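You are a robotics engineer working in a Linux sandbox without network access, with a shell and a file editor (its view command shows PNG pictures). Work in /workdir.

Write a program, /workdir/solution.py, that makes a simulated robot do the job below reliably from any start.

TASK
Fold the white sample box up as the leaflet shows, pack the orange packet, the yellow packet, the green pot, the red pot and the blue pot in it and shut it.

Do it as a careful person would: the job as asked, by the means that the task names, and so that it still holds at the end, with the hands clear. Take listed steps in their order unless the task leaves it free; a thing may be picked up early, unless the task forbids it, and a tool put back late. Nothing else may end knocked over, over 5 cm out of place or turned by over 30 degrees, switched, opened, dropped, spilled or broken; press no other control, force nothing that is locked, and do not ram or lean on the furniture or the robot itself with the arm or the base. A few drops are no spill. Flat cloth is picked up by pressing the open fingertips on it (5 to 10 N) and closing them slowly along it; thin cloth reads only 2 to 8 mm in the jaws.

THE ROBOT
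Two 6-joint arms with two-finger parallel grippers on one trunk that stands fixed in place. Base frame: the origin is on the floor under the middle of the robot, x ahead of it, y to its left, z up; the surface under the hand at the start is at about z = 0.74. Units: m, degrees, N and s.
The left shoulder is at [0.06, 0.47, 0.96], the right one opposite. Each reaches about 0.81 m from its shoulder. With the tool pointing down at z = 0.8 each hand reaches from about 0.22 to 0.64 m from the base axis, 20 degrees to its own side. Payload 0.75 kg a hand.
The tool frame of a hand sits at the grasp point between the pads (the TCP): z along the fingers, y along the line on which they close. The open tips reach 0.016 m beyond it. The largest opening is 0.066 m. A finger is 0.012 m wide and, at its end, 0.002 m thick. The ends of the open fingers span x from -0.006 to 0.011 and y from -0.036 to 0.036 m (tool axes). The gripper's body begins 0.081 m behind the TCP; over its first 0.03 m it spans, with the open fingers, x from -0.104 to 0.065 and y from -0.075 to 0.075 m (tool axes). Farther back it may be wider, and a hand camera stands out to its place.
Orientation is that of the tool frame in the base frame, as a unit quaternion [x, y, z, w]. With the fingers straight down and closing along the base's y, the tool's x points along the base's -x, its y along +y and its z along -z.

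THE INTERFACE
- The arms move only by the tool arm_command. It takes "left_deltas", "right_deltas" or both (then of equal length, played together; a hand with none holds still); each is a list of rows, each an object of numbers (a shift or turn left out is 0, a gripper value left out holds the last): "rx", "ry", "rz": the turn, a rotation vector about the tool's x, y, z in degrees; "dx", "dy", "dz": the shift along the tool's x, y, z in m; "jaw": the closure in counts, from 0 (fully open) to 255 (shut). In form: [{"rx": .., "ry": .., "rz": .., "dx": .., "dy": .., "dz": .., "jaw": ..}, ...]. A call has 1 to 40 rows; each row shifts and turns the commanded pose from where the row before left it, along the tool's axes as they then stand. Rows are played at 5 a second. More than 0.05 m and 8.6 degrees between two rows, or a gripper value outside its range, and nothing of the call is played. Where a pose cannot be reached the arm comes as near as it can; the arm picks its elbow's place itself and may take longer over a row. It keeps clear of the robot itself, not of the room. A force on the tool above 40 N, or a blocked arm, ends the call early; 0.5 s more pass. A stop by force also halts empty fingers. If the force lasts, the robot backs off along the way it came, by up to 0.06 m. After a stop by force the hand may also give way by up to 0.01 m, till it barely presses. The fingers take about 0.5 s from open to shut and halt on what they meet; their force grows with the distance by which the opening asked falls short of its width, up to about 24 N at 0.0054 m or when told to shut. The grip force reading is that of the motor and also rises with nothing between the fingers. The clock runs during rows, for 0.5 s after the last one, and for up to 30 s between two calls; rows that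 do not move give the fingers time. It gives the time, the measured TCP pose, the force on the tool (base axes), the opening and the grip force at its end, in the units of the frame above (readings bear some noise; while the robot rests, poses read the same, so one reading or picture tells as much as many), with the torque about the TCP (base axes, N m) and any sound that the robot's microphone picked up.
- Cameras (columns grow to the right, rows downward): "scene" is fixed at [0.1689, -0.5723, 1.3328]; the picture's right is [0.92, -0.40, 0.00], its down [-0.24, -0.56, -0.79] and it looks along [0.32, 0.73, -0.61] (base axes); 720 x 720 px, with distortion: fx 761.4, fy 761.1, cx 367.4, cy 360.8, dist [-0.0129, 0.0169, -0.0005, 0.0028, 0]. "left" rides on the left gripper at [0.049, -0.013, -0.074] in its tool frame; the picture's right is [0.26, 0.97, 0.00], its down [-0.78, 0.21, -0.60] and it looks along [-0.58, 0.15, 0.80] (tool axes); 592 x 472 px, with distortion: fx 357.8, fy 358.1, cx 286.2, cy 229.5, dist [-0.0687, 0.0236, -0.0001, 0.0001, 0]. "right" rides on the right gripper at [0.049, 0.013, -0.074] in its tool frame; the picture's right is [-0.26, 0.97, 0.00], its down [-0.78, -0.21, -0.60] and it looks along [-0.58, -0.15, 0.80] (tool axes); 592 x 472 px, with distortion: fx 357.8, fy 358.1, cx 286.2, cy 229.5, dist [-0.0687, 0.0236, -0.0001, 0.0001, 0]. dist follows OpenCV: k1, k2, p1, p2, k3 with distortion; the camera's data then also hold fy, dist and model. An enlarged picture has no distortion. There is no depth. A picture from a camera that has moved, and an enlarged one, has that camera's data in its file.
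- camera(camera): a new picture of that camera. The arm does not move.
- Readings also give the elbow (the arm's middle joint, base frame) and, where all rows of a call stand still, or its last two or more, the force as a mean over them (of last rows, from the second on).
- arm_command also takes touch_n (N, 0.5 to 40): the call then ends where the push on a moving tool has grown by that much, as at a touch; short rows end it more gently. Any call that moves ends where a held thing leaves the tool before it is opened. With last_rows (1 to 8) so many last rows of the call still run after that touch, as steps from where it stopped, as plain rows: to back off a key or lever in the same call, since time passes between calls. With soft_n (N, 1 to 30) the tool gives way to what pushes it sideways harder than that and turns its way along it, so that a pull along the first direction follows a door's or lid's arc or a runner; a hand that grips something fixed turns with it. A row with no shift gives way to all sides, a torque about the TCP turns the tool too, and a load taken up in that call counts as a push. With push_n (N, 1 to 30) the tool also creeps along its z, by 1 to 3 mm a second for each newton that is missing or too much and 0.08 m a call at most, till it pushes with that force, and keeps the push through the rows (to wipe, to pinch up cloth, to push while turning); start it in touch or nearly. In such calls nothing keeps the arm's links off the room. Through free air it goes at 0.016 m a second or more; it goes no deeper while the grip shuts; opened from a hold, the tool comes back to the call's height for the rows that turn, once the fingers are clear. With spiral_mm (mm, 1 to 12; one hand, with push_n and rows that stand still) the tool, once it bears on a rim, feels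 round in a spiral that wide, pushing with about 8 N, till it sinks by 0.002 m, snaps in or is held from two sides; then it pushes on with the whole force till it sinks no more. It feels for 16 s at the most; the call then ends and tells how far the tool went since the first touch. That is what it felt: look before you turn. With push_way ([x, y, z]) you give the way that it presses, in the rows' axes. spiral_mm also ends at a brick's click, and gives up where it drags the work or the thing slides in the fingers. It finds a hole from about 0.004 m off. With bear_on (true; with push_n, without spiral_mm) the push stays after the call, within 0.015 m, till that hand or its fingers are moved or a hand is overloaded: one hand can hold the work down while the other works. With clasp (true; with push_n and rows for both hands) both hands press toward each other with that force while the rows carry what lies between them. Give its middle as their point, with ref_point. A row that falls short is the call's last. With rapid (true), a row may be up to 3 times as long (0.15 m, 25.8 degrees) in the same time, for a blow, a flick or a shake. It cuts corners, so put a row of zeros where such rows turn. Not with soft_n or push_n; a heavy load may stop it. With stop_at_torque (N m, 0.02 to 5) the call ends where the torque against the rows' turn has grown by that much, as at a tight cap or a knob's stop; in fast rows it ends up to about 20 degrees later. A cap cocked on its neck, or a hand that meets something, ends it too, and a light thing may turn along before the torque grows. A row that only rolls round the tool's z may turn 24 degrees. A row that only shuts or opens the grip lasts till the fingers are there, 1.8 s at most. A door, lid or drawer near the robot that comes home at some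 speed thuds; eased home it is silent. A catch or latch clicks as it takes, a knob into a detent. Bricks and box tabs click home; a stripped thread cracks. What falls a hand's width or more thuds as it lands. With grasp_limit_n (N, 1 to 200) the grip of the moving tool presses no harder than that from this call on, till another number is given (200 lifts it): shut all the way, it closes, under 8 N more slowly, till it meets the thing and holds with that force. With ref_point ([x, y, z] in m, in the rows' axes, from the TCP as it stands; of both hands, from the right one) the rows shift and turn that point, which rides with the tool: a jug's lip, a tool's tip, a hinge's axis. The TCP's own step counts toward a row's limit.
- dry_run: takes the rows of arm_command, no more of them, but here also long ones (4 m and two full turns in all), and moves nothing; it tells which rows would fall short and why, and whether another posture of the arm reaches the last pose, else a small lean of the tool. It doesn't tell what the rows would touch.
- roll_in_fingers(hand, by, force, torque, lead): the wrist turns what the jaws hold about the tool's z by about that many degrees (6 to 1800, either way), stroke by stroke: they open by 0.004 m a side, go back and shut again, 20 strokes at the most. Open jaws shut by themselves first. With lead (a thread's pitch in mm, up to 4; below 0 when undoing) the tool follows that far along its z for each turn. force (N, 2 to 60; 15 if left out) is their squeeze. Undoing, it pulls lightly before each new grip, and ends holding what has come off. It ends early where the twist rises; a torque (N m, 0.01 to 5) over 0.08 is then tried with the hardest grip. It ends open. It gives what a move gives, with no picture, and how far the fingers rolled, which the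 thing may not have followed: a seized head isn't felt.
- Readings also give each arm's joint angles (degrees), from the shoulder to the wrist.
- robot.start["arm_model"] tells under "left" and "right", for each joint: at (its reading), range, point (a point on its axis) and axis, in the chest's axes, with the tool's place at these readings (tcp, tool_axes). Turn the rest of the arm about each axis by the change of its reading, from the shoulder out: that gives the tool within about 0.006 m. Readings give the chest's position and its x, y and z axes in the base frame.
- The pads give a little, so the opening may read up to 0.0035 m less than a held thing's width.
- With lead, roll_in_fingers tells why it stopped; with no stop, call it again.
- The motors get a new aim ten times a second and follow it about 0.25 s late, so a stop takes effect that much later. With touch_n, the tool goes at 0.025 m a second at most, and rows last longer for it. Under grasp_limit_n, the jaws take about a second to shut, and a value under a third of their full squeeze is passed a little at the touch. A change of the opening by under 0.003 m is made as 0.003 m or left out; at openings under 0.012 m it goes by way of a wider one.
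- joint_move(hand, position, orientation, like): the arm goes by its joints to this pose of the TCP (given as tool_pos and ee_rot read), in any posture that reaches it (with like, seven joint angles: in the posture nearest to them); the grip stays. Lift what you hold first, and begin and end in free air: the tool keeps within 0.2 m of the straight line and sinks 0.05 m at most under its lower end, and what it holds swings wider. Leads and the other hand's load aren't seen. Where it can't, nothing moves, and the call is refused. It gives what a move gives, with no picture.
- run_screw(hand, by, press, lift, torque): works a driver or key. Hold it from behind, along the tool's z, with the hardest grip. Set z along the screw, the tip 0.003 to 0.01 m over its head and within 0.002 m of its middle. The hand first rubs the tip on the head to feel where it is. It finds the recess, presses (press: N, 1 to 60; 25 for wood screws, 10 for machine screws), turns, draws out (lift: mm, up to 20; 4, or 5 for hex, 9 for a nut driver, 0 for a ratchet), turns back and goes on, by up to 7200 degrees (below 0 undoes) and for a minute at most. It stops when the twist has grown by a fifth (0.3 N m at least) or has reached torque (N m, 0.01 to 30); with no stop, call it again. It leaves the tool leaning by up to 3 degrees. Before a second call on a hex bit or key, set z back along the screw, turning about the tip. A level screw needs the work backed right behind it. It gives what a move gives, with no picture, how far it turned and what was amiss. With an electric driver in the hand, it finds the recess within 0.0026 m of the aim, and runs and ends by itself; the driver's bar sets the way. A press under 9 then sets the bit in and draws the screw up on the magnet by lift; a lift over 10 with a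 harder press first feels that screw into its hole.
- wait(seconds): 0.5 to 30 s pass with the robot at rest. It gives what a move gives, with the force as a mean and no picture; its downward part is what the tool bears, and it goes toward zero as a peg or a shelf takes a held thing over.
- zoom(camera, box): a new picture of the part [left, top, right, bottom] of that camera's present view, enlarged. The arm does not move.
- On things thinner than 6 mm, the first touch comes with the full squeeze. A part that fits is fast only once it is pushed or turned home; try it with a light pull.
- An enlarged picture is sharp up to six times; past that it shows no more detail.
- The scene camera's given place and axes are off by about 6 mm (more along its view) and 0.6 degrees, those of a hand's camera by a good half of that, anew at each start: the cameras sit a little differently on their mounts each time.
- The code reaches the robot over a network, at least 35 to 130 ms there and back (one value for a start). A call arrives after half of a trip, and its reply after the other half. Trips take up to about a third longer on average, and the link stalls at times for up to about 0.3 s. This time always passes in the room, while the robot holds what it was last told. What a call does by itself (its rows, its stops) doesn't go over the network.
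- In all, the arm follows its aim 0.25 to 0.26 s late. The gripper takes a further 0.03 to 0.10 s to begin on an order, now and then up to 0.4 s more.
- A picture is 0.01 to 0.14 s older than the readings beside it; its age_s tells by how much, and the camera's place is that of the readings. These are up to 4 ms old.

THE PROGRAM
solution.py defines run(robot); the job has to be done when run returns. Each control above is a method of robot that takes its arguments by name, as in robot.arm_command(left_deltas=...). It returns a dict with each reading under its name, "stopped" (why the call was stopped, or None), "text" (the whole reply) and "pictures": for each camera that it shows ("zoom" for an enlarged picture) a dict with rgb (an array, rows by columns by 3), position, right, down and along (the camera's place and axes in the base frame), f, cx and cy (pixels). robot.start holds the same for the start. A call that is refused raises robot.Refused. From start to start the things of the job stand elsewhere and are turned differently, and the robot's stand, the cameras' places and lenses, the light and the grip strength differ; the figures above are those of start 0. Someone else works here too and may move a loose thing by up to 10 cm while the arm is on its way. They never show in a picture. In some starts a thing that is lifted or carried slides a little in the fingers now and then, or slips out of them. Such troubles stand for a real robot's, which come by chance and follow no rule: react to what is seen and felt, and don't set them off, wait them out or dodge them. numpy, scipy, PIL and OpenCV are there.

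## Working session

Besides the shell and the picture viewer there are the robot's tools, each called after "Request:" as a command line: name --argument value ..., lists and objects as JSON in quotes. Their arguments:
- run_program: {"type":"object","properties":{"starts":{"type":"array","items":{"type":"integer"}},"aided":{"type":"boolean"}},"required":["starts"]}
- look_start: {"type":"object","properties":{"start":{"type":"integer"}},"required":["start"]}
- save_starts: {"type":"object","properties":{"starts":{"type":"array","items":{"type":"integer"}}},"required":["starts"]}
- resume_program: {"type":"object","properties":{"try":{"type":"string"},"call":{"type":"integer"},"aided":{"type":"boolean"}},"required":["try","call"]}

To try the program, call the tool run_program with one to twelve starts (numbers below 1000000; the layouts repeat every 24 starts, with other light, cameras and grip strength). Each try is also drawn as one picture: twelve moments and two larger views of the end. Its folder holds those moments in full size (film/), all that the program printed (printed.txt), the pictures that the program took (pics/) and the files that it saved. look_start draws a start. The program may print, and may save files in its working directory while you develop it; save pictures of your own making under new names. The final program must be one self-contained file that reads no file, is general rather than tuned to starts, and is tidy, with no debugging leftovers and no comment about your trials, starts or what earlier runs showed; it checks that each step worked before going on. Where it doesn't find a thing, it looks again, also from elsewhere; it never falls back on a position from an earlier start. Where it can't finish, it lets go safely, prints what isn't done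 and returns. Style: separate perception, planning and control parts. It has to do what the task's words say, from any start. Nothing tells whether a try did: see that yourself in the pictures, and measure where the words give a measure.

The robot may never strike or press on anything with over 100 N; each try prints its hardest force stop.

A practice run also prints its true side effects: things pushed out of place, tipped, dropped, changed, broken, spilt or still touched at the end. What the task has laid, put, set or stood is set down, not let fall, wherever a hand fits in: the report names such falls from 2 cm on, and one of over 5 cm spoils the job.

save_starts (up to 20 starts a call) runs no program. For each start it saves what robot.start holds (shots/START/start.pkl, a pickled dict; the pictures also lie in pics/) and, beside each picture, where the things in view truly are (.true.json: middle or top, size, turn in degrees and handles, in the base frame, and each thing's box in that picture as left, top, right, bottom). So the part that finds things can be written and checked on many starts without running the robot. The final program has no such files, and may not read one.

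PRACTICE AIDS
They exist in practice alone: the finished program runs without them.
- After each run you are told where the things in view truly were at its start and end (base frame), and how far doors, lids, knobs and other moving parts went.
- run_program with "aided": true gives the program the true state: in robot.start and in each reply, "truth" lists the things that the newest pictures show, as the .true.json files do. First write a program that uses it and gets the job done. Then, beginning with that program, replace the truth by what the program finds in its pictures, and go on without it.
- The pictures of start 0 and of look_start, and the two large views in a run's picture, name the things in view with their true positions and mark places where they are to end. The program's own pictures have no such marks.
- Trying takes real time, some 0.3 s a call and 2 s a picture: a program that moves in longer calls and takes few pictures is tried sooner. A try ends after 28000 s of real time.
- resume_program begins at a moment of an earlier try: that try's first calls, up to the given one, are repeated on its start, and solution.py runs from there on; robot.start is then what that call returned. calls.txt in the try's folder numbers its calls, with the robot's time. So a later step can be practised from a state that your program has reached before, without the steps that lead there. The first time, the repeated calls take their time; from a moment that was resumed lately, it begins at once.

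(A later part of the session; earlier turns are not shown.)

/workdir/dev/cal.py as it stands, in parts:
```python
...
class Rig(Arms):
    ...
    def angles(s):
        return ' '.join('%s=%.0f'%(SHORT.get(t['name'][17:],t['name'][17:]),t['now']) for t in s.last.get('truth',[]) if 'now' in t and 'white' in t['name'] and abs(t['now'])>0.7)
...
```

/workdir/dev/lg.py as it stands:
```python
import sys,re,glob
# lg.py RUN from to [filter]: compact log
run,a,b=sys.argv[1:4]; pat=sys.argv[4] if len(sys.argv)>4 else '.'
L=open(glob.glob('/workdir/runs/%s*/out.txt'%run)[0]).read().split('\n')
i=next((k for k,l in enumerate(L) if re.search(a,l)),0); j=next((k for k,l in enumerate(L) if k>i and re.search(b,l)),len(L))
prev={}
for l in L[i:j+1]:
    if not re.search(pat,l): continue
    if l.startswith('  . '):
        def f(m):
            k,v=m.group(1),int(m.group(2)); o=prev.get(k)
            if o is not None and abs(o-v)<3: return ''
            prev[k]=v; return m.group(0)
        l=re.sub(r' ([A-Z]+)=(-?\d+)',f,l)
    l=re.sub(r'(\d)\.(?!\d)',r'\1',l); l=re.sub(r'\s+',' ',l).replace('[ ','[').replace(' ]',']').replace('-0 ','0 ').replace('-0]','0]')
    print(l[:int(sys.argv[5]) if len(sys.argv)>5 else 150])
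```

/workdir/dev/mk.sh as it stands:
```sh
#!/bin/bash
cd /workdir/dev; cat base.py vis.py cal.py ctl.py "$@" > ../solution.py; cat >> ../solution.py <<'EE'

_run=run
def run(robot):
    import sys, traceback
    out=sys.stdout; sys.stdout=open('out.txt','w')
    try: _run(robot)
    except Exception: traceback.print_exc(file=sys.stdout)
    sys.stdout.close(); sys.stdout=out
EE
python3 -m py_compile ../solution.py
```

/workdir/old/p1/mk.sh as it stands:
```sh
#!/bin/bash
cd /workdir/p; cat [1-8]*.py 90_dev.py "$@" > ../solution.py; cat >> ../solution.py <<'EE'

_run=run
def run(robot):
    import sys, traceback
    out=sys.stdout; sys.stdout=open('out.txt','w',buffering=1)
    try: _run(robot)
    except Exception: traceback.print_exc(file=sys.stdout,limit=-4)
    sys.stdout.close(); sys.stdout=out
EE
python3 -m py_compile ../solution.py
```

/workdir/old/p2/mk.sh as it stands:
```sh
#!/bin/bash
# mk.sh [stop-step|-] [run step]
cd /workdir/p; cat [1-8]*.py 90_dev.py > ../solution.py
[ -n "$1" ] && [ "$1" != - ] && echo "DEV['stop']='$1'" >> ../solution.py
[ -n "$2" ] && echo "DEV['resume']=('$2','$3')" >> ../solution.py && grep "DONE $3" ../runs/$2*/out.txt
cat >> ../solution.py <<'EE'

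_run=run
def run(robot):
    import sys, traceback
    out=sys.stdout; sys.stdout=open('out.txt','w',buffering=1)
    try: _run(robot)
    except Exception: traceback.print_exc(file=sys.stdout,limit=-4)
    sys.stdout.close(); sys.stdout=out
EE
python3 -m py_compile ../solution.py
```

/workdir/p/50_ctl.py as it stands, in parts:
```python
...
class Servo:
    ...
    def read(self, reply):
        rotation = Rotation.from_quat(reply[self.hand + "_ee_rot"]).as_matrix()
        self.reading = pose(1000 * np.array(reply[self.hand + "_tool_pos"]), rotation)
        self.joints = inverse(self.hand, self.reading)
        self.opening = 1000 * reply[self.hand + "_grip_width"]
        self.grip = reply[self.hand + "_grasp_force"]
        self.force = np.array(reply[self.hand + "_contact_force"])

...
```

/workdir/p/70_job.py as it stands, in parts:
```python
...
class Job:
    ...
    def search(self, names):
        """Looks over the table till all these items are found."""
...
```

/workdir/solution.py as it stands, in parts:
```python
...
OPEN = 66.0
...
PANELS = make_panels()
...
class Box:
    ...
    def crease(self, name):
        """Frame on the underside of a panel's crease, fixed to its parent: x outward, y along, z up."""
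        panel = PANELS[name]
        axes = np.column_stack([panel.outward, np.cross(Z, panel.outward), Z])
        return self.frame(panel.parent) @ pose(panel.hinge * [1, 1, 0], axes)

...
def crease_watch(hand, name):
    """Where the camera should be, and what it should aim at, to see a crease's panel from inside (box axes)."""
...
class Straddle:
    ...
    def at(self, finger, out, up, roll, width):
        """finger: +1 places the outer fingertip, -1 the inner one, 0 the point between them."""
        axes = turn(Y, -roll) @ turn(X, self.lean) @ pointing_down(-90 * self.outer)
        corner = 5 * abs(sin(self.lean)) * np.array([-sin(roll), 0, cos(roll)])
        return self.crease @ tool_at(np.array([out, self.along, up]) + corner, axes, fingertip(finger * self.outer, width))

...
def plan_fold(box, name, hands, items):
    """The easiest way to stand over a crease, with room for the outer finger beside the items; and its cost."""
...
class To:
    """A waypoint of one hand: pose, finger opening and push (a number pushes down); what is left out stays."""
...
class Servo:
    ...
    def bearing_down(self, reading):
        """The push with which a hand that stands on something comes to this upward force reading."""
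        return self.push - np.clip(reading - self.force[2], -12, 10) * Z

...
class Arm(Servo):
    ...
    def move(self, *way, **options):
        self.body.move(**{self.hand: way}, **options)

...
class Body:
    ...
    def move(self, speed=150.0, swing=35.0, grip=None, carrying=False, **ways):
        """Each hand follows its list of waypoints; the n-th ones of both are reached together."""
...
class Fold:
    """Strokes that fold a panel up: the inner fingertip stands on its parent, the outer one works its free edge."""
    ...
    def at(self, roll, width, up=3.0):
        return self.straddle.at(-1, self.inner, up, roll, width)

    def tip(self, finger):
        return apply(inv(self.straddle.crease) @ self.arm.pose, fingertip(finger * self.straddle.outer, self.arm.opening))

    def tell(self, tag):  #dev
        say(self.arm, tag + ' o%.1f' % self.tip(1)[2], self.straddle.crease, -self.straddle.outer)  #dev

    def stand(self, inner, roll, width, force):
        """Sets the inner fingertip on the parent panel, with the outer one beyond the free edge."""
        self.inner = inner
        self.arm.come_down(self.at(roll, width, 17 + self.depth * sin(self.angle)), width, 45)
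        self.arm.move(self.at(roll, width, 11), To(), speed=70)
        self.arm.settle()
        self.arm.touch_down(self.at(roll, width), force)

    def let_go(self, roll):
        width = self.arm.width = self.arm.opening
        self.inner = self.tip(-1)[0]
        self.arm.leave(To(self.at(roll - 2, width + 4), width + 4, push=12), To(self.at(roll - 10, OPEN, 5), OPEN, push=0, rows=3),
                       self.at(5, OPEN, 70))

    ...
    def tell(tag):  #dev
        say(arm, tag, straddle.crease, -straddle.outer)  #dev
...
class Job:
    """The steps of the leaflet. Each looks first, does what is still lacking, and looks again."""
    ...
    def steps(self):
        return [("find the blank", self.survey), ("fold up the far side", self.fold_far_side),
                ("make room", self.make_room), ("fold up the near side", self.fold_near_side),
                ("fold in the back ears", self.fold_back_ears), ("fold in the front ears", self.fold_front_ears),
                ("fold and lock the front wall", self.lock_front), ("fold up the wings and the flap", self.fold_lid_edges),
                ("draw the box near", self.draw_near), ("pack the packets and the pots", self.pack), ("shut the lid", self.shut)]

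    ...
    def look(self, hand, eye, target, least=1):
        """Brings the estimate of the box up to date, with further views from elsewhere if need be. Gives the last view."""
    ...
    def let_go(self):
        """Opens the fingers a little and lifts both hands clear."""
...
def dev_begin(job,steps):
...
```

```bash
cd /workdir; grep -n "" runs/082_start10/out.txt | sed -n '/DONE lock_front/,$p' | cut -c1-210 | head -60
```

```text
173:== DONE lock_front call 519 t 1075 real 1354
174:LOOK 041 r m520 365 0.93  [381.  89.  -1.] err [-0.3  1.4  0.1] 
175:near wing right along 0 lean 0
176:  . B o-1.4  r tip [-19.1   1.2   1.8] miss [-1. -1.  2.] F [-1. -3. 25.] w66.1 g0 ENB=87 SN=89 EFB=87 @380,87,2,-1
177:  . close o-0.9 r tip [-18.9   1.3   1.9] miss [ 1. -2.  1.] F [-1. -1. 23.] w60.9 g2 ENB=87 SN=89 EFB=87 @380,87,2,-1
178:  . close o-0.7 r tip [-19.2   1.4   2.1] miss [-0. -2.  1.] F [-1. -2. 27.] w58.6 g3 ENB=87 SN=89 EFB=87 @380,87,2,-1
179:  . close o-0.6 r tip [-19.1   1.5   2.1] miss [-1. -2.  1.] F [-1. -3. 29.] w57.4 g9 ENB=87 SN=89 EFB=87 @380,87,2,-1
180:  . close o-0.3 r tip [-18.8   1.4   2. ] miss [-2. -2.  1.] F [-0. -1. 26.] w57.1 g16 ENB=87 SN=89 EFB=87 @380,87,2,-1
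181:  . nip o1.9 r tip [-18.9   1.5   2.1] miss [-0. -2.  1.] F [-0.  0. 25.] w57.1 g15 WN=4 ENB=87 SN=89 EFB=87 @379,87,2,-1
182:  . roll14 o13.4 r tip [-18.3   1.3   2.4] miss [ 3. -2.  2.] F [-1.  0. 26.] w48.7 g0 ENB=87 SN=89 EFB=87 @379,87,2,-1
183:  . roll24 o21.2 r tip [-18.3   0.8   2.8] miss [-1. -1.  1.] F [ 1.  1. 29.] w47.6 g0 ENB=87 SN=89 EFB=87 @379,87,2,-1
184:LOOK 042 r m538 358 0.92  [380.  89.  -1.] err [-0.8  1.3  0.1] *WN=1(0)
185:near wing right along 0 lean 0
186:  . B o-0.8  r tip [-19.4   1.7   2. ] miss [-0. -2.  2.] F [-0. -0. 28.] w65.8 g0 ENB=87 SN=89 EFB=87 @380,87,2,-1
187:  . close o-0.1 r tip [-18.8   2.2   2.2] miss [ 0. -3.  1.] F [-3. -2. 19.] w61.2 g2 ENB=87 SN=89 EFB=87 @379,87,2,-1
188:  . close o0.3 r tip [-18.7   2.3   2.1] miss [-1. -3.  1.] F [-2. -1. 27.] w58.6 g2 ENB=87 SN=89 EFB=87 @379,87,2,-1
189:  . close o0.5 r tip [-18.4   2.3   2.2] miss [-1. -3.  1.] F [ 0. -0. 29.] w56.8 g9 ENB=87 SN=89 EFB=87 @379,87,2,-1
190:  . close o0.6 r tip [-18.4   2.2   2.1] miss [-2. -3.  1.] F [ 0.  0. 31.] w56.8 g16 ENB=87 SN=89 EFB=87 @379,87,2,-1
191:  . nip o1.7 r tip [-18.4   2.2   2. ] miss [-0. -3.  1.] F [-1.  2. 30.] w56.5 g16 WN=2 ENB=87 SN=89 EFB=87 @379,87,2,-1
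192:  . roll14 o13.4 r tip [-17.8   1.8   2.6] miss [ 3. -2.  2.] F [-2.  1. 26.] w48.1 g0 ENB=87 SN=89 EFB=87 @379,87,2,-1
193:  . roll24 o21.2 r tip [-17.6   1.3   2.7] miss [-1. -2.  1.] F [ 3.  4. 27.] w46.7 g0 ENB=87 SN=89 EFB=87 @379,87,2,-1
194:LOOK 043 r m557 366 0.94  [381.  89.  -1.] err [-0.9  1.   0.2] *WN=1(0)
195:near wing right along 0 lean 0
196:  . B o-1.3  r tip [-18.2   2.    2.3] miss [-1. -2.  2.] F [-2. -2. 27.] w65.5 g0 ENB=87 SN=89 EFB=87 @380,88,2,-1
197:  . close o-1.0 r tip [-15.6   2.2   2. ] miss [-3. -3.  1.] F [-0. -2. 22.] w60.9 g2 ENB=87 SN=89 EFB=87 @379,88,2,-1
198:  . close o-0.8 r tip [-15.6   2.2   2.1] miss [-3. -2.  1.] F [ 1. -2. 26.] w58.0 g1 ENB=87 SN=89 EFB=87 @379,88,2,-1
199:  . close o-0.9 r tip [-15.8   2.3   1.9] miss [-3. -3.  1.] F [-0. -2. 29.] w55.1 g1 ENB=87 SN=89 EFB=87 @379,88,2,-1
200:  . close o-0.7 r tip [-15.6   2.2   1.9] miss [-4. -3.  1.] F [ 1. -1. 26.] w54.2 g9 ENB=87 SN=89 EFB=87 @379,88,2,-1
201:  . close o-0.7 r tip [-15.7   2.4   1.7] miss [-5. -3.  1.] F [ 4.  2. 33.] w53.9 g16 ENB=87 SN=89 EFB=87 @379,87,2,-1
202:  . nip o1.6 r tip [-15.1   2.1   1.8] miss [-1. -2.  1.] F [-0. -3. 27.] w53.9 g16 WN=4 ENB=87 SN=89 EFB=87 @379,87,2,-1
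203:  . roll14 o12.7 r tip [-14.8   2.    2.6] miss [ 3. -2.  2.] F [-1. -1. 26.] w45.5 g0 ENB=87 SN=89 EFB=87 @379,87,2,-1
204:  . roll24 o20.1 r tip [-14.8   1.4   2.9] miss [-1. -2.  1.] F [ 2.  1. 28.] w44.4 g0 ENB=87 SN=89 EFB=87 @379,87,2,-1
205:LOOK 044 r m582 359 0.92  [380.  89.  -0.] err [-0.4  0.9  0.1] *WN=1(0)
206:near wing right along 0 lean 0
207:  . B o-1.1  r tip [-20.1   0.5   1.9] miss [ 0. -0.  2.] F [-2. -2. 26.] w66.1 g0 ENB=87 SN=89 EFB=87 @379,88,2,0
208:  . close o-1.0 r tip [-19.9   0.3   2. ] miss [ 2. -1.  1.] F [-2. -2. 27.] w61.5 g2 ENB=87 SN=89 EFB=87 @379,88,2,0
209:  . close o-0.8 r tip [-19.8   0.7   2.1] miss [ 0. -1.  1.] F [-2. -2. 24.] w59.2 g2 ENB=87 SN=89 EFB=87 @379,88,2,0
210:  . close o-0.7 r tip [-19.5   0.8   2. ] miss [-0. -1.  1.] F [-3. -3. 29.] w58.0 g13 ENB=87 SN=89 EFB=87 @379,87,2,0
211:  . nip o1.5 r tip [-19.7   0.4   1.9] miss [ 0. -1.  1.] F [-1. -1. 28.] w57.7 g16 WN=4 ENB=87 SN=89 EFB=87 @379,87,2,0
212:  . roll14 o13.6 r tip [-18.8   0.4   2.6] miss [ 3. -1.  2.] F [-1. -1. 25.] w49.3 g0 ENB=87 SN=89 EFB=87 @378,87,2,0
213:  . roll24 o21.5 r tip [-18.7  -0.2   2.9] miss [-1.  0.  1.] F [ 3.  2. 30.] w47.8 g0 ENB=87 SN=89 EFB=87 @378,87,2,0
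214:LOOK 045 r m602 360 0.93  [380.  89.  -0.] err [-0.4  1.   0.2] *WN=1(0)
215:near wing right along 0 lean 0
216:  . B o-0.7  r tip [-20.4   1.7   1.9] miss [ 0. -2.  2.] F [-0.  0. 27.] w66.1 g0 ENB=87 SN=89 EFB=87 @379,87,2,0
217:  . close o-0.2 r tip [-19.9   2.1   1.9] miss [ 2. -2.  1.] F [-1. -0. 25.] w60.9 g1 ENB=87 SN=89 EFB=87 @378,87,2,0
218:  . close o0.1 r tip [-19.8   2.1   2. ] miss [ 0. -2.  1.] F [-0.  1. 24.] w58.6 g2 ENB=87 SN=89 EFB=87 @378,87,2,0
219:  . close o0.3 r tip [-19.9   2.1   2. ] miss [-0. -2.  1.] F [-1. -0. 28.] w58.3 g13 ENB=87 SN=89 EFB=87 @378,87,2,0
220:  . nip o1.7 r tip [-19.8   1.9   2.1] miss [-0. -2.  1.] F [-1. -0. 26.] w58.0 g16 WN=2 ENB=87 SN=89 EFB=87 @378,87,2,0
221:  . roll14 o14.1 r tip [-19.2   1.5   2.6] miss [ 3. -2.  2.] F [-0.  1. 27.] w50.8 g0 ENB=87 SN=89 EFB=87 @378,87,2,0
222:  . roll24 o22.1 r tip [-19.6   1.1   2.8] miss [-0. -1.  1.] F [ 4.  6. 30.] w49.3 g0 ENB=87 SN=89 EFB=87 @378,87,2,0
223:LOOK 046 r m619 366 0.82  [380.  91.  -0.] err [-0.   1.2  0.1] *WN=1(0)
224:near wing right along 0 lean 0
225:  . B o-1.2  r tip [-19.9   1.    2.2] miss [ 0. -1.  2.] F [-2. -5. 24.] w65.5 g0 ENB=87 SN=89 EFB=87 @379,89,2,0
226:  . close o-1.1 r tip [-17.6   0.9   1.9] miss [-1. -1.  1.] F [-1. -5. 32.] w62.9 g8 ENB=87 SN=89 EFB=87 @378,89,2,0
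227:  . close o-1.2 r tip [-16.6   1.1   1.8] miss [-1. -1.  1.] F [-1. -1. 20.] w58.0 g2 ENB=87 SN=89 EFB=87 @377,89,2,0
228:  . close o-1.0 r tip [-16.6   1.2   1.9] miss [-4. -1.  1.] F [ 0.  1. 30.] w57.4 g9 ENB=87 SN=89 EFB=87 @377,89,2,0
229:  . close o-0.8 r tip [-16.7   1.2   1.9] miss [-4. -1.  1.] F [ 3.  2. 30.] w57.4 g16 ENB=87 SN=89 EFB=87 @377,89,2,0
230:  . nip o1.8 r tip [-16.3   1.2   2.1] miss [-0. -1.  1.] F [-1.  0. 26.] w57.1 g16 WN=4 ENB=87 SN=89 EFB=87 @377,89,2,0
231:  . roll14 o13.5 r tip [-15.9   0.6   2.6] miss [ 3. -1.  2.] F [-1. -2. 23.] w49.0 g0 ENB=87 SN=89 EFB=87 @376,88,2,0
232:  . roll24 o21.2 r tip [-15.8   0.2   2.8] miss [-1. -0.  1.] F [ 2.  1. 30.] w47.6 g0 ENB=87 SN=89 EFB=87 @376,88,2,0
```

```bash
cd /workdir; for s in 1 5 12; do echo "--- $s"; python3 dev/lg.py 082_start$s 'DONE lock_front' 'far wing' 'along|B o|g16|g1[2-5]|nip|roll14|roll24|LOOK' 120 | head -24; done
```

```text
--- 1
LOOK 037 r m435 333 0.92 [381 9 2] err [-0.2 0.7 0.1] 
near wing right along 0 lean 0
 . B o-0.4 r tip [-19.2 1.1 2.6] miss [-1 -1 1] F [-5 -5 28] w65.8 g0 ENB=89 SN=89 @382,12,2,2
 . close o0.2 r tip [-17.7 1.5 2.5] miss [-2 -2 1] F [0 0 30] w58.1 g12 @381,11,2,2
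 . nip o2.3 r tip [-17.8 1.4 2.5] miss [0 -2 1] F [-2 -1 27] w58.1 g16 WN=3 @381,11,2,2
 . roll14 o15.9 r tip [-17.8 1.2 3] miss [0 -1 1] F [2 2 30] w56.7 g15 WN=23 @381,11,2,2
 . roll24 o24.6 r tip [-17.9 0.9 3.1] miss [1 -1 1] F [3 2 27] w54.6 g8 WN=38 @381,11,2,2
LOOK 038 r m453 336 0.92 [380 9 2] err [-0.5 0.9 0.1] ?WN=31(17)
LOOK 039 r m453 570 0.90 [380 9 2] err [-0.5 1 0.1] *WN=16(17)
near wing right along 0 lean 0
LOOK 040 r m470 338 0.93 [380 9 2] err [-0.3 1.3 0.1] ?WN=3(50)
LOOK 041 r m470 584 0.92 [380 9 2] err [-0.6 1.2 0.2] *WN=49(50)
near wing right along 0 lean 0
LOOK 042 r m485 341 0.94 [380 10 2] err [-0.2 0.9 0] *WN=92(93)
LOOK 043 r m487 329 0.92 [380 10 2] err [-0.2 1 0] 
far wing right along -16 lean 0
--- 5
LOOK 044 r m453 368 0.94 [381 17 1] err [-0.1 -0.1 0] 
near wing right along 0 lean 0
 . B o0.7 r tip [-19.5 0 3.7] miss [0 0 0] F [-3 -1 24] w65.4 g0 ENB=92 SN=89 EFB=89 @384,14,2,1
 . close o1.1 r tip [-18.5 -0.1 3.7] miss [-2 0 -1] F [1 0 30] w58.4 g13 @383,14,2,1
 . nip o3.3 r tip [-18.6 0.1 3.7] miss [0 0 -1] F [1 0 29] w58.2 g16 WN=4 @383,14,2,1
 . roll14 o16.9 r tip [-18.3 -0.1 3.9] miss [0 0 0] F [2 1 28] w56.7 g15 WN=24 @383,14,2,1
 . roll24 o25.8 r tip [-18.7 -0.3 4.2] miss [1 0 -1] F [2 2 26] w54.7 g8 WN=38 @383,14,2,1
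LOOK 045 r m473 367 0.94 [380 17 1] err [-0.1 -0.2 0.2] *WN=19(17)
near wing right along 0 lean 0
LOOK 046 r m488 362 0.93 [380 17 2] err [-0.2 0.2 0.1] *WN=50(51)
near wing right along 0 lean 0
LOOK 047 r m501 361 0.95 [380 18 2] err [0.4 0.1 -0.1] *WN=92(93)
LOOK 048 r m503 327 0.82 [380 18 2] err [0.7 -0.1 -0.1] 
far wing right along 16 lean 0
--- 12
LOOK 054 r m609 354 0.79 [377 78 -1] err [0.3 -0.2 -0.1] 
LOOK 055 l m612 221 0.94 [377 80 -1] err [0.5 1.2 0] WT=90(82) IW=90(97)
LOOK 056 l m628 223 0.90 [381 89 0] err [-0.4 1.1 0.3] WT=90(82) IW=90(97) *SF=88(89)
LOOK 057 r m631 350 0.78 [381 88 0] err [0.6 -0.6 0] 
near wing right along 0 lean 0
 . B o0.9 r tip [-18 1.1 4] miss [-2 -1 0] F [0 2 25] w65.7 g0 ENB=89 SN=89 EFB=86 ENF=90 @373,88,2,0
 . close o1.6 r tip [-16.3 1.3 3.3] miss [-4 -2 0] F [4 3 30] w55.2 g13 @373,88,2,0
 . nip o3.4 r tip [-16.2 1.5 3.4] miss [0 -2 0] F [0 0 25] w55.2 g13 WN=4 @373,88,2,0
 . roll14 o14.0 r tip [-15.9 1.5 3.7] miss [3 -2 1] F [-1 0 25] w46.8 g0 SF=89 @373,88,2,0
 . roll24 o21.4 r tip [-15.6 1.5 3.7] miss [0 -2 0] F [3 2 28] w45.0 g0 @373,88,2,0
LOOK 058 r m651 351 0.79 [381 88 0] err [0.2 -0.4 0] *WN=-0(0)
near wing right along 0 lean 0
 . B o0.6 r tip [-21.3 0.4 3.4] miss [1 0 1] F [-1 -2 23] w66.0 g0 @374,89,2,0
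 . close o1.3 r tip [-20.9 0.6 3.4] miss [1 -1 0] F [-2 -4 26] w59.7 g14 @373,88,2,0
 . nip o3.4 r tip [-17.7 0.7 3.4] miss [-2 -1 0] F [1 1 27] w56.4 g11 @373,88,2,0
 . roll14 o15.7 r tip [-16.5 0.7 3.8] miss [-1 -1 0] F [3 1 26] w51.9 g0 @373,88,2,0
 . roll24 o23.9 r tip [-16.6 0.6 3.9] miss [-4 -1 0] F [6 4 29] w50.1 g0 @373,88,2,0
LOOK 059 r m673 362 0.80 [381 88 0] err [0.4 -0.2 0] *WN=-1(0)
near wing right along 0 lean 0
 . B o0.8 r tip [-19.9 0.1 4.7] miss [0 0 -1] F [-2 -3 29] w65.4 g0 @373,89,2,0
 . close o0.7 r tip [-16.7 1.4 3.4] miss [-4 -1 0] F [4 3 32] w57.0 g14 @372,89,2,0
 . nip o3.2 r tip [-14.6 1.3 3.3] miss [-1 -1 0] F [1 2 29] w54.9 g13 @372,89,2,0
 . roll14 o14.4 r tip [-14 1.1 3.6] miss [1 -1 1] F [1 0 21] w48.3 g0 @371,89,2,0
 . roll24 o21.9 r tip [-14.1 1 3.9] miss [-2 -1 0] F [4 4 29] w46.2 g0 @371,89,2,0
```

```bash
cd /workdir; cat > dev/pr.py <<'E'
import sys,re,glob
# prise statistics: name, outer at close end, inner z, nip angle, result
rows=[]
for f in sorted(sum([glob.glob('/workdir/runs/%s_start*/out.txt'%r) for r in sys.argv[1:]],[])):
    L=open(f).read().split('\n'); name=None; run=f.split('/')[-2]; out={}
    for i,l in enumerate(L):
        m=re.match(r'(far side|near side|near wing|far wing|flap) (left|right) along',l)
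        if m: name=m.group(1)
        if 'DONE fold_front' in l: name='wall top'
        if '. nip o' in l:
            K={'far side':'SF','near side':'SN','near wing':'WN','far wing':'WF','flap':'FL','wall top':'WT'}[name]
            g=lambda s:(re.search(K+r'=(-?\d+)',s) or [0,'0'])[1]
            o=re.search(r'close o(-?[\d.]+)',L[i-1])
            r14=next((x for x in L[i+1:i+4] if 'roll14' in x),''); r24=next((x for x in L[i+1:i+5] if 'roll24' in x),'')
            out.setdefault(K,[]).append('%s/%s/%s/%s'%(o.group(1) if o else '?',g(l),g(r14),g(r24)))
    print(run,' '.join('%s:%s'%(k,','.join(v[:4])+('+%d'%(len(v)-4) if len(v)>4 else '')) for k,v in out.items()))
E
python3 dev/pr.py 078 082
```

```text
078_start0 SF:0.4/3/2/2,0.9/4/19/6,-0.3/9/24/35 SN:0.3/3/17/5,0.8/8/24/36 WT:0.8/2/10/17,1.1/5/12/18 WN:-0.1/3/3/3,-0.0/6/24/38 WF:0.1/4/4/4,0.6/7/27/41 FL:0.3/3/0/0,0.1/4/24/38
078_start11 SF:1.6/3/20/33 SN:1.6/2/19/32 WT:0.8/2/10/17,1.1/4/12/19 WN:0.4/4/24/39 WF:0.3/3/24/39 FL:-0.1/4/25/39
078_start15 SF:0.8/2/3/3,1.3/6/22/34 SN:1.7/3/19/30 WT:0.8/2/10/16,1.6/4/12/18 WN:1.4/4/22/35 WF:1.2/4/5/5,1.5/8/26/41 FL:1.1/3/21/35
078_start2 SF:0.3/2/19/31 SN:0.8/0/0/0,1.9/2/19/32 WT:1.4/2/10/17,1.8/4/12/18
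078_start21 SF:1.5/3/3/3,1.8/5/21/33 SN:0.8/3/18/29 WT:1.4/2/10/16,1.1/4/12/18 WN:1.8/4/22/35 WF:1.2/4/25/40 FL:1.9/4/22/35
078_start4 SF:0.9/3/20/32 SN:0.1/3/20/32 WT:0.6/2/10/17 WN:0.5/4/24/38 WF:0.1/4/24/40 FL:0.2/3/23/37
078_start8 SF:0.9/3/20/33 SN:-0.1/3/19/31 WT:0.3/2/10/16,1.1/3/12/18 WN:0.4/0/18/4,1.3/7/26/42 WF:2.6/3/23/9 FL:1.7/3/22/36
082_start1 SF:0.8/3/21/34 SN:0.3/3/20/31 WT:0.6/2/10/18,1.5/5/13/19 WN:0.2/3/23/38 WF:1.8/3/23/38 FL:0.7/4/24/38
082_start10 SF:0.7/3/20/32 SN:0.3/3/0/0,0.7/2/0/0,0.1/3/19/31 WT:0.5/2/9/15,0.8/2/10/16,0.5/4/12/18 WN:-0.3/4/0/0,0.6/2/0/0,-0.7/4/0/0,-0.7/4/0/0+57
082_start12 SF:1.6/3/3/3,1.7/5/21/32 SN:1.6/2/0/0,1.9/2/2/2,2.5/4/19/29 WT:0.7/2/10/17,1.0/4/12/18 WN:1.6/4/0/0,1.3/4/0/0,0.7/4/0/0,1.3/4/0/0+6 WF:1.3/4/3/3,1.3/6/26/40 FL:0.7/3/21/5,0.9/8/27/42
082_start2 SF:0.8/2/19/31 SN:1.6/3/20/32 WT:1.6/2/10/16,1.9/3/11/18 WN:0.8/4/23/38 WF:1.6/3/24/38 FL:1.3/3/23/36
082_start3 SF:0.3/3/20/33 SN:2.3/3/19/30 WT:1.1/2/10/16,1.3/4/11/17,0.8/6/14/19 WN:0.1/3/0/0,0.7/3/0/0,0.1/4/0/0,0.2/4/0/0+3 WF:-0.4/4/24/39 FL:0.1/4/23/37
082_start5 SF:1.0/2/20/33 SN:1.2/3/20/31 WT:1.3/2/10/18 WN:1.1/4/24/38 WF:2.5/3/23/38 FL:1.7/3/23/37
082_start7 SF:1.7/3/20/32 SN:4.0/2/19/31 WT:1.6/2/10/17,2.2/4/12/18 WN:1.2/3/23/38 WF:0.9/3/24/13 FL:1.1/3/22/35
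082_start9 SF:-0.2/3/20/4,0.1/6/24/38 SN:0.9/3/18/29 WT:0.6/2/9/14,0.4/0/9/15,0.2/3/10/16,0.5/5/12/18 WN:0.4/4/0/0,1.8/4/0/0,0.5/5/22/35 WF:1.9/3/23/38 FL:1.4/4/0/0,1.6/3/23/38
```

```bash
cd /workdir; python3 dev/tv.py show 082_start10:041,082_start12:057,082_start3:046,082_start5:044 0.8; grep -n "LOOK" runs/082_start3/out.txt | grep WN | head -3
```

```text
192:LOOK 046 r m576 329 0.78  [379.  89.   0.] err [ 0.8 -0.4 -0.2] *WN=-1(0)
202:LOOK 047 r m597 327 0.92  [378.  88.   1.] err [ 0.9 -0.1 -0.1] *WN=-0(0)
212:LOOK 048 r m618 326 0.81  [377.  88.   1.] err [ 0.6  0.1 -0.1] *WN=-0(0)
```

View /workdir/a.jpg

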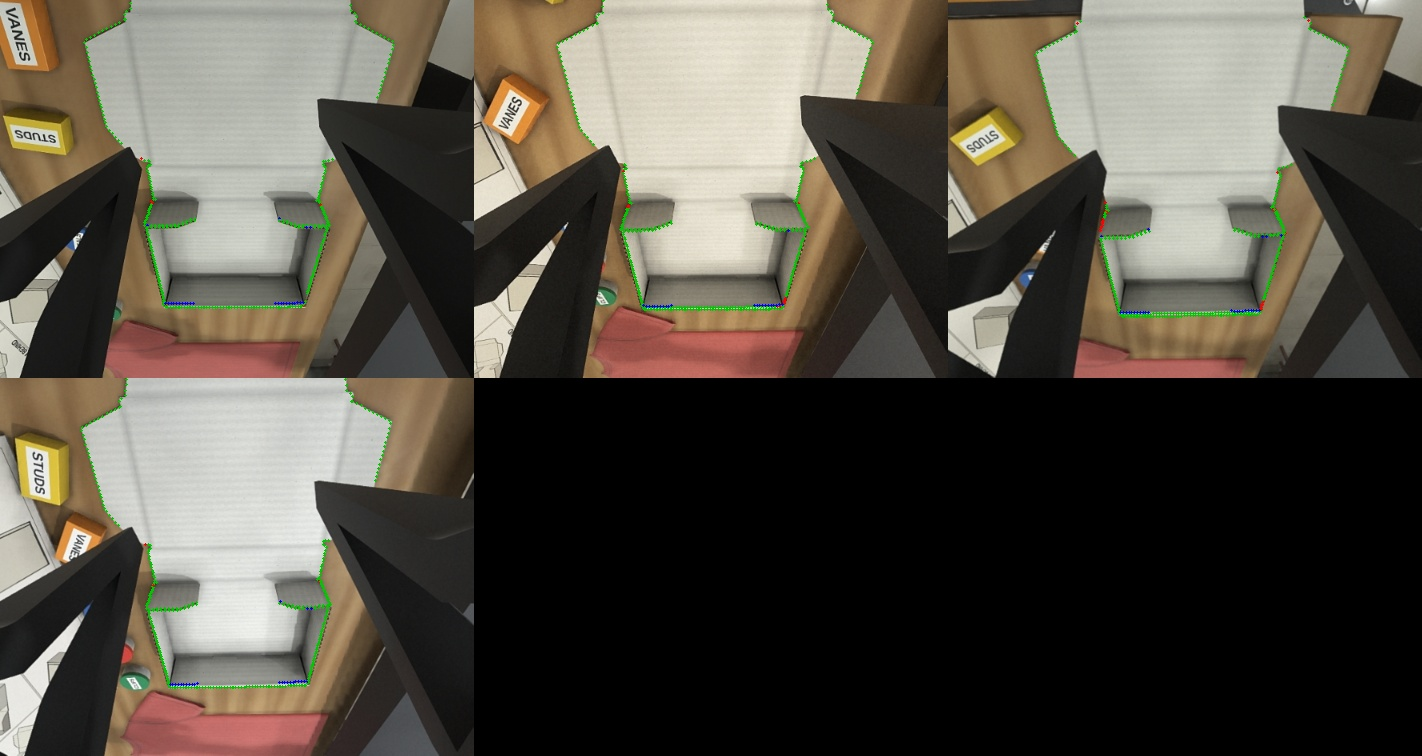

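```bash
cd /workdir; cat p/mk.sh p/final.sh; for r in 078_start0 078_start11 078_start15 078_start21 078_start4 078_start8 082_start1 082_start2 082_start3 082_start5 082_start7 082_start9 082_start10 082_start12; do echo -n "$r "; grep -A1 "DONE lock_front" runs/$r/out.txt | tail -1 | cut -c1-60; done; python3 dev/lg.py 082_start3 'DONE lock_front' 'far wing' 'B o|nip|roll14|SETB' 120
```

```text
#!/bin/bash
# mk.sh [stop-step|-] [r]
cd /workdir/p; cat [1-8]*.py 90_dev.py > ../solution.py
[ -n "$1" ] && [ "$1" != - ] && echo "DEV['stop']='$1'" >> ../solution.py
[ -n "$2" ] && echo "DEV['resume']=True" >> ../solution.py
cat >> ../solution.py <<'EE'

_run=run
def run(robot):
    import sys, traceback
    out=sys.stdout; sys.stdout=open('out.txt','w',buffering=1)
    try: _run(robot)
    except Exception: traceback.print_exc(file=sys.stdout,limit=-4)
    sys.stdout.close(); sys.stdout=out
EE
python3 -m py_compile ../solution.py
#!/bin/bash
cd /workdir/p; cat [1-8]*.py | grep -v '#dev$' | python3 -c "
import sys,re
s=sys.stdin.read()
s=re.sub(r'\n{4,}','\n\n\n',s).rstrip()+'\n'
open('/workdir/solution.py','w').write(s)"
python3 -m py_compile ../solution.py; python3 -m pyflakes ../solution.py 2>/dev/null
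078_start0 LOOK 045 r m546 363 0.93  [374.  83.   0.] err [ 0.3  0.4 -0
078_start11 LOOK 037 r m535 351 0.95  [380.  83.   0.] err [ 0.1 -0.2  0
078_start15 LOOK 037 r m453 352 0.92  [380.  88.  -0.] err [-0.1  0.2 -0
078_start21 LOOK 048 r m567 364 0.95  [374.   7.  -1.] err [ 0.1 -0.6  0
078_start4 LOOK 039 r m502 358 0.94  [377.  83.  -0.] err [-0.1 -0.2 -0
078_start8 LOOK 041 r m470 313 0.78  [377.  86.  -0.] err [-0.   0.4  0
082_start1 LOOK 037 r m435 333 0.92  [381.   9.   2.] err [-0.2  0.7  0
082_start2 LOOK 040 r m470 363 0.94  [375.  13.   0.] err [ 0.1 -0.1 -0
082_start3 LOOK 042 r m534 353 0.94  [375.  76.   0.] err [0.4 0.1 0. ]
082_start5 LOOK 044 r m453 368 0.94  [381.  17.   1.] err [-0.1 -0.1 -0
082_start7 LOOK 045 r m462 349 0.83  [380.  86.  -0.] err [-0.2  0.1  0
082_start9 LOOK 052 r m641 340 0.91  [370.  79.   1.] err [-0.4  0.5 -0
082_start10 LOOK 041 r m520 365 0.93  [381.  89.  -1.] err [-0.3  1.4  0
082_start12 LOOK 054 r m609 354 0.79  [377.  78.  -1.] err [ 0.3 -0.2 -0
 . B o-0.5 r tip [-17.7 0.9 2.6] miss [-2 -1 1] F [-3 -4 24] w65.2 g0 ENB=88 SN=89 EFB=88 @379,86,2,0
 . nip o2.0 r tip [-15 1.8 2.4] miss [-1 -2 1] F [-2 -4 26] w56.2 g19 WN=3 @378,86,2,0
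 . roll14 o13.6 r tip [-13.2 3 2.5] miss [1 -4 2] F [-3 -3 23] w49.3 g0 @376,85,2,1
 . B o-0.1 r tip [-18.8 -0.3 2.6] miss [-1 0 2] F [-2 -3 23] w65.9 g0 @377,86,2,1
 . nip o2.6 r tip [-14.4 1.1 2.7] miss [-2 -2 0] F [-2 -3 23] w55.4 g9 @376,85,2,1
 . roll14 o14.0 r tip [-14.4 1.6 2.6] miss [0 -2 2] F [0 -1 28] w50.8 g0 @376,85,2,1
 . B o-0.3 r tip [-18.2 1 3.1] miss [-1 -1 1] F [-3 -2 25] w65.2 g0 @376,86,2,1
 . nip o2.5 r tip [-11.8 1.5 2.6] miss [-2 -2 0] F [0 -1 23] w53.6 g10 @375,85,2,1
 . roll14 o13.8 r tip [-11.1 2 2.8] miss [0 -2 2] F [-1 -1 25] w47.9 g0 @374,85,2,1
 . B o-0.3 r tip [-18.3 1.9 2.6] miss [-1 -2 1] F [-1 -3 28] w65.9 g0 @375,85,2,1
 . nip o2.6 r tip [-14.4 2.6 2.6] miss [-2 -3 0] F [0 0 23] w55.8 g10 @374,85,2,1
 . roll14 o14.0 r tip [-14.5 2.7 2.6] miss [1 -3 2] F [0 2 28] w49.7 g0 @374,85,2,1
 . B o-0.0 r tip [-19.6 1.7 2.6] miss [0 -2 2] F [-1 -4 26] w65.9 g1 @374,86,2,1
 . nip o2.5 r tip [-16.3 2.3 2.5] miss [-1 -3 1] F [1 0 29] w56.2 g10 @374,85,2,1
 . roll14 o14.2 r tip [-15.8 2.9 2.6] miss [1 -3 2] F [0 1 22] w50.4 g0 @374,85,2,1
 . B o-0.2 r tip [-19.1 -0.4 3.5] miss [0 0 0] F [-3 -2 29] w65.2 g0 @375,86,2,1
 . nip o2.4 r tip [-14.1 -0.1 2.5] miss [0 0 1] F [1 -1 26] w54.4 g20 @375,86,2,1
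 . roll14 o14.0 r tip [-10.9 0.1 2.6] miss [-2 -1 1] F [3 1 26] w50.0 g7 WN=20 @375,86,2,1
 . B o-0.3 r tip [-19.4 -0.1 2.7] miss [0 0 1] F [-3 -5 26] w65.2 g0 WN=4 @376,86,2,1
 . nip o2.6 r tip [-15.5 1 2.7] miss [-1 -1 0] F [1 0 27] w56.5 g10 WN=7 @374,86,2,1
 . roll14 o15.0 r tip [-15.5 1.2 2.5] miss [-1 -2 1] F [4 3 29] w55.1 g7 WN=26 @374,86,2,1
```

```bash
cd /workdir; cat > dev/mkx.sh <<'E'
#!/bin/bash
# mkx.sh file : resume build whose steps are replaced by experiment(job)
cd /workdir/p; ./mk.sh - r; cat ../dev/$1 >> ../solution.py
cat >> ../solution.py <<'EE'

def _run(robot):
    job = Job(robot)
    dev_begin(job, job.steps())
    experiment(job)
EE
python3 -m py_compile ../solution.py
E
chmod +x dev/mkx.sh
cat > dev/x1.py <<'E'
def experiment(job):
    name='near wing'; arm=job.body['right']
    for variant in ('fine','slow','inward','hard'):
        job.look('right', *crease_watch('right', name))
        if job.box.angles[name]>2.5: break
        f=Fold(arm, plan_fold(job.box, name, ['right'], job.items.values())[0], PANELS[name].depth, 0)
        job.unsure[name]=(-5,30)
        print('VARIANT',variant)
        width=min(OPEN,f.depth+24); tilt=0
        f.stand(f.depth + 5 - width, tilt - 2.8, width, 26)
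        for roll in (-2.4, -2.4, -2.4, -2.2, -1.8, -1.3, -0.8):
            arm.move(To(f.at(tilt + roll, arm.opening - 3), arm.width - 3.3, push=arm.bearing_down(27), rows=2), To(), grip=16)
            if arm.grip > 11: break
        f.tell('close')
        f.inner, width = f.tip(-1)[0], arm.opening
        arm.move(To(f.at(0, width), width - 8, rows=3), To(), grip=22 if variant=='hard' else 16)
        f.tell('nip')
        out=f.straddle.crease[:3,0]
        if variant=='inward':
            arm.move(To(push=arm.push-8*out,rows=2),To()); f.tell('in')
        if variant=='fine':
            for roll in (1,2,3,4,5):
                arm.move(f.at(roll,width)); f.tell('r%d'%roll)
                if arm.grip<4: break
        else:
            arm.move(f.at(5,width),swing=4 if variant=='slow' else 15); f.tell('r5')
        if arm.grip>4:
            arm.move(f.at(0,width)); f.tell('back')
        f.let_go(5)
E
dev/mkx.sh x1.py
```

```text
(no output)
```

Request:
resume_program --try "082_start10" --call 519 --aided true

```text
start 10: the program ran to its end; ended at 1214 s after 74 calls; force stops 1, the hardest at 43 N; side effects: none; picture: runs/083_start10/film.png
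truly, at the start (base frame, m): white sample box middle [0.394, 0.107, 0.741], turned 160.0 degrees; orange packet middle [0.543, -0.191, 0.75], turned 83.0 degrees; white sample box inside top [0.393, 0.105, 0.743], turned 160.0 degrees; yellow packet middle [0.581, -0.095, 0.75], turned -11.0 degrees; green pot middle [0.6, 0.24, 0.75], turned -82.0 degrees; red pot middle [0.6, 0.158, 0.75], turned -102.0 degrees; blue pot middle [0.586, 0.058, 0.75], turned -102.0 degrees; white sample box front wall middle [0.43, 0.207, 0.741], turned to -0.0 degrees (shut 90.0, open 0.0); white sample box wall top middle [0.439, 0.232, 0.741], turned to -0.0 degrees (shut 90.0, open 0.0); white sample box inner wall middle [0.448, 0.258, 0.741], turned to -0.0 degrees (shut 90.0, open 0.0); white sample box right front ear middle [0.312, 0.251, 0.741], turned to -0.0 degrees (shut 90.0, open 0.0); white sample box left front ear middle [0.548, 0.166, 0.741], turned to -0.0 degrees (shut 90.0, open 0.0); white sample box right side middle [0.276, 0.15, 0.741], turned to 0.0 degrees (shut 90.0, open 0.0); white sample box left side middle [0.512, 0.064, 0.741], turned to 0.0 degrees (shut 90.0, open 0.0); white sample box back wall middle [0.358, 0.008, 0.741], turned to -0.0 degrees (shut 90.0, open 0.0); white sample box right back ear middle [0.24, 0.051, 0.741], turned to 0.0 degrees (shut 90.0, open 0.0)
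truly, at the end (base frame, m): white sample box middle [0.38, 0.087, 0.742], turned 179.0 degrees; orange packet middle [0.558, -0.186, 0.75], turned 85.0 degrees; white sample box inside top [0.38, 0.085, 0.743], turned 179.0 degrees; yellow packet middle [0.581, -0.095, 0.75], turned -11.0 degrees; green pot middle [0.6, 0.24, 0.75], turned -82.0 degrees; red pot middle [0.6, 0.158, 0.75], turned -102.0 degrees; blue pot middle [0.586, 0.058, 0.75], turned -102.0 degrees; white sample box right lid wing middle [0.261, -0.121, 0.742], turned to 0.6 degrees (shut 90.0, open 0.0); white sample box wall top middle [0.381, 0.165, 0.79], turned to 81.1 degrees (shut 90.0, open 0.0); white sample box inner wall middle [0.381, 0.161, 0.767], turned to 97.9 degrees (shut 90.0, open 0.0); white sample box front wall middle [0.381, 0.168, 0.766], turned to 89.5 degrees (shut 90.0, open 0.0); white sample box left front ear middle [0.454, 0.164, 0.766], turned to 89.6 degrees (shut 90.0, open 0.0); white sample box lid middle [0.377, -0.12, 0.741], turned to 0.0 degrees (shut 90.0, open 0.0); white sample box lid flap middle [0.375, -0.216, 0.742], turned to 0.1 degrees (shut 90.0, open 0.0); white sample box right back ear middle [0.304, 0.008, 0.766], turned to 87.1 degrees (shut 90.0, open 0.0); white sample box left side middle [0.482, 0.085, 0.766], turned to 88.7 degrees (shut 90.0, open 0.0)
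truly, parts that move: white sample box front wall turns from 90 (shut) to 0 (open) degrees: -0 at the start, -0.1 to 90.8 on the way, 89.5 at the end; white sample box wall top turns from 90 (shut) to 0 (open) degrees: -0 at the start, -0 to 101 on the way, 81.1 at the end; white sample box inner wall turns from 90 (shut) to 0 (open) degrees: -0 at the start, -1.3 to 109.6 on the way, 97.9 at the end; white sample box right front ear turns from 90 (shut) to 0 (open) degrees: -0 at the start, -2.7 to 123.3 on the way, 89.6 at the end; white sample box left front ear turns from 90 (shut) to 0 (open) degrees: -0 at the start, -4.9 to 125.5 on the way, 89.6 at the end; white sample box right side turns from 90 (shut) to 0 (open) degrees: 0 at the start, 0 to 135.8 on the way, 88.8 at the end; white sample box left side turns from 90 (shut) to 0 (open) degrees: 0 at the start, 0 to 137 on the way, 88.7 at the end; white sample box back wall turns from 90 (shut) to 0 (open) degrees: -0 at the start, -1.2 to 0.3 on the way, 0 at the end
```

```bash
cd /workdir; python3 dev/lg.py 083_start10 'resume' 'zzz' . 130
```

```text
resume /workdir/runs/082_start10/lock_front.pkl 0.4
LOOK 001 r m519 362 0.81 [381 89 -1] err [-0.4 0.8 0.2] WT=89(81) IW=90(98)
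VARIANT fine
 . close o-0.1 r tip [-19.1 2.6 2] miss [-1 -3 1] F [1 2 30] w57.4 g16 tab[-7.5 0.7]WT=81 IW=98 FW=90 EFF=90 ENF=90 ENB=87 @379,87
 . nip o2.0 r tip [-19.1 2.5 2.2] miss [0 -3 1] F [0 1 30] w57.4 g16 tab[-7.5 0.7]WN=4 WT=81 @379,87,2,-1
 . r1 o2.7 r tip [-19 2.5 2.1] miss [0 -3 1] F [-1 -1 24] w57.4 g15 tab[-7.5 0.7]WN=5 @379,87,2,-1
 . r2 o3.6 r tip [-19.3 2.7 2.1] miss [0 -3 1] F [-2 -2 24] w57.4 g16 tab[-7.5 0.7]WN=6 @379,87,2,-1
 . r3 o4.7 r tip [-19.2 2.7 2.1] miss [0 -3 1] F [-1 -1 25] w57.4 g16 tab[-7.5 0.7]WN=8 @379,87,2,-1
 . r4 o5.5 r tip [-18.8 2.3 2.2] miss [0 -3 1] F [-1 1 26] w57.1 g15 tab[-7.5 0.7]WN=9 @379,87,2,-1
 . r5 o6.5 r tip [-18.7 2.2 2.3] miss [-1 -3 1] F [0 1 26] w57.1 g14 tab[-7.5 0.7]WN=10 @379,87,2,-1
 . back o2.0 r tip [-19 2.7 1.8] miss [0 -3 1] F [1 2 36] w57.4 g15 tab[-7.5 0.7]WN=4 @379,87,2,-1
LOOK 002 r m540 351 0.91 [380 89 -1] err [-0.6 0.7 0.3] WT=89(81) IW=90(98) *WN=2(-)
VARIANT slow
 . close o0.0 r tip [-18.1 1 1.9] miss [-2 -2 1] F [1 0 32] w56.0 g16 tab[-7.5 0.7]WN=2 @379,87,2,-1
 . nip o1.6 r tip [-17.7 1.2 1.9] miss [0 -2 1] F [-1 -2 31] w55.7 g16 tab[-7.5 0.7]WN=4 @379,87,2,-1
 . r5 o6.3 r tip [-17.6 1.1 2.1] miss [0 -2 1] F [0 0 26] w55.4 g15 tab[-7.5 0.7]WN=10 @379,87,2,-1
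 . back o2.2 r tip [-17.9 1.1 2] miss [0 -2 1] F [0 0 37] w55.7 g16 tab[-7.5 0.7]WN=5 @379,87,2,-1
LOOK 003 r m558 353 0.91 [380 88 -1] err [-0.9 0.9 0.2] WT=89(81) IW=90(98) *WN=2(-)
VARIANT inward
 . close o-0.1 r tip [-17.9 1.7 2] miss [-3 -2 1] F [1 2 29] w56.3 g16 tab[-7.5 0.7]WT=81 @378,86,2,-1
 . nip o1.6 r tip [-17.6 1.7 2.1] miss [0 -2 1] F [-2 0 27] w56.0 g16 tab[-7.5 0.7]WN=4 @378,86,2,-1
 . in o2.0 r tip [-17.7 1.4 2.2] miss [0 -2 1] F [11 3 29] w56.0 g15 tab[-7.5 0.7]WN=4 @378,86,2,-1
 . r5 o6.1 r tip [-17.6 1 2.2] miss [0 -2 1] F [11 3 28] w55.7 g14 tab[-7.5 0.7]WN=10 @378,86,2,-1
 . back o2.2 r tip [-18.2 1.1 2] miss [0 -2 1] F [12 2 36] w56.0 g15 tab[-7.5 0.7]WN=5 @379,86,2,-1
LOOK 004 r m576 349 0.88 [380 88 -1] err [-0.8 0.8 0.2] WT=89(81) IW=90(98) *WN=1(-)
VARIANT hard
 . close o-0.3 r tip [-18.4 2.4 1.7] miss [-2 -2 1] F [2 1 30] w56.5 g16 tab[-7.6 0.7]WT=81 @379,86,2,-1
 . nip o2.0 r tip [-15.2 2.2 2] miss [-1 -2 1] F [2 3 32] w53.1 g16 tab[-7.6 0.7]WN=4 @379,86,2,-1
 . r5 o6.4 r tip [-15 2.4 2.4] miss [-2 -2 1] F [3 3 30] w52.8 g16 tab[-7.6 0.7]WN=10 @379,86,2,-1
 TEXT 593 ['stopped in row 1 (right hand): the force on the tool passed its limit at 43 N (the readings are from after the stop); 
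Traceback (most recent call last):
 File "solution.py", line 1080, in move
 self.body.move(**{self.hand: way}, **options)
 ~~~~~~~~~~~~~~^^^^^^^^^^^^^^^^^^^^^^^^^^^^^^^
 File "solution.py", line 1189, in move
 self.play(rows, carrying, {} if grip is None else {"grasp_limit_n": grip})
 ~~~~~~~~~^^^^^^^^^^^^^^^^^^^^^^^^^^^^^^^^^^^^^^^^^^^^^^^^^^^^^^^^^^^^^^^^^
 File "solution.py", line 1204, in play
 self.give_up(stop or "a pose was out of reach")
 ~~~~~~~~~~~~^^^^^^^^^^^^^^^^^^^^^^^^^^^^^^^^^^^
 File "solution.py", line 1177, in give_up
 raise Setback(reason)
<run_path>.Setback: stopped in row 1 (right hand): the force on the tool passed its limit at 43 N (the readings are from after the
```

```bash
cd /workdir; cat > dev/x1.py <<'E'
def experiment(job):
    name='near wing'; arm=job.body['right']
    for variant in ('fine','slow','inward','hard'):
        job.look('right', *crease_watch('right', name))
        if job.box.angles[name]>5: break
        f=Fold(arm, plan_fold(job.box, name, ['right'], job.items.values())[0], PANELS[name].depth, 0)
        job.unsure[name]=(-5,30)
        print('VARIANT',variant)
        width=min(OPEN,f.depth+24); tilt=0
        f.stand(f.depth + 5 - width, tilt - 2.8, width, 26)
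        for roll in (-2.4, -2.4, -2.4, -2.2, -1.8, -1.3, -0.8):
            arm.move(To(f.at(tilt + roll, arm.opening - 3), arm.width - 3.3, push=arm.bearing_down(27), rows=2), To(), grip=16)
            if arm.grip > 11: break
        f.tell('close')
        f.inner, width = f.tip(-1)[0], arm.opening
        arm.move(To(f.at(0, width), width - 8, rows=3), To(), grip=22 if variant=='hard' else 16)
        f.tell('nip')
        out=f.straddle.crease[:3,0]
        if variant=='inward':
            arm.move(To(push=arm.push-8*out,rows=2),To()); f.tell('in')
        if variant=='fine':
            for roll in (4,5,6,7,8,9,10,12,14):
                arm.move(f.at(roll,width),swing=15); f.tell('r%d'%roll)
                if arm.grip<4: break
        else:
            arm.move(*[f.at(r,width) for r in (3,6,10,14)],swing=4 if variant=='slow' else 15); f.tell('r14')
        f.let_go(14)
E
dev/mkx.sh x1.py
```

```text
(no output)
```

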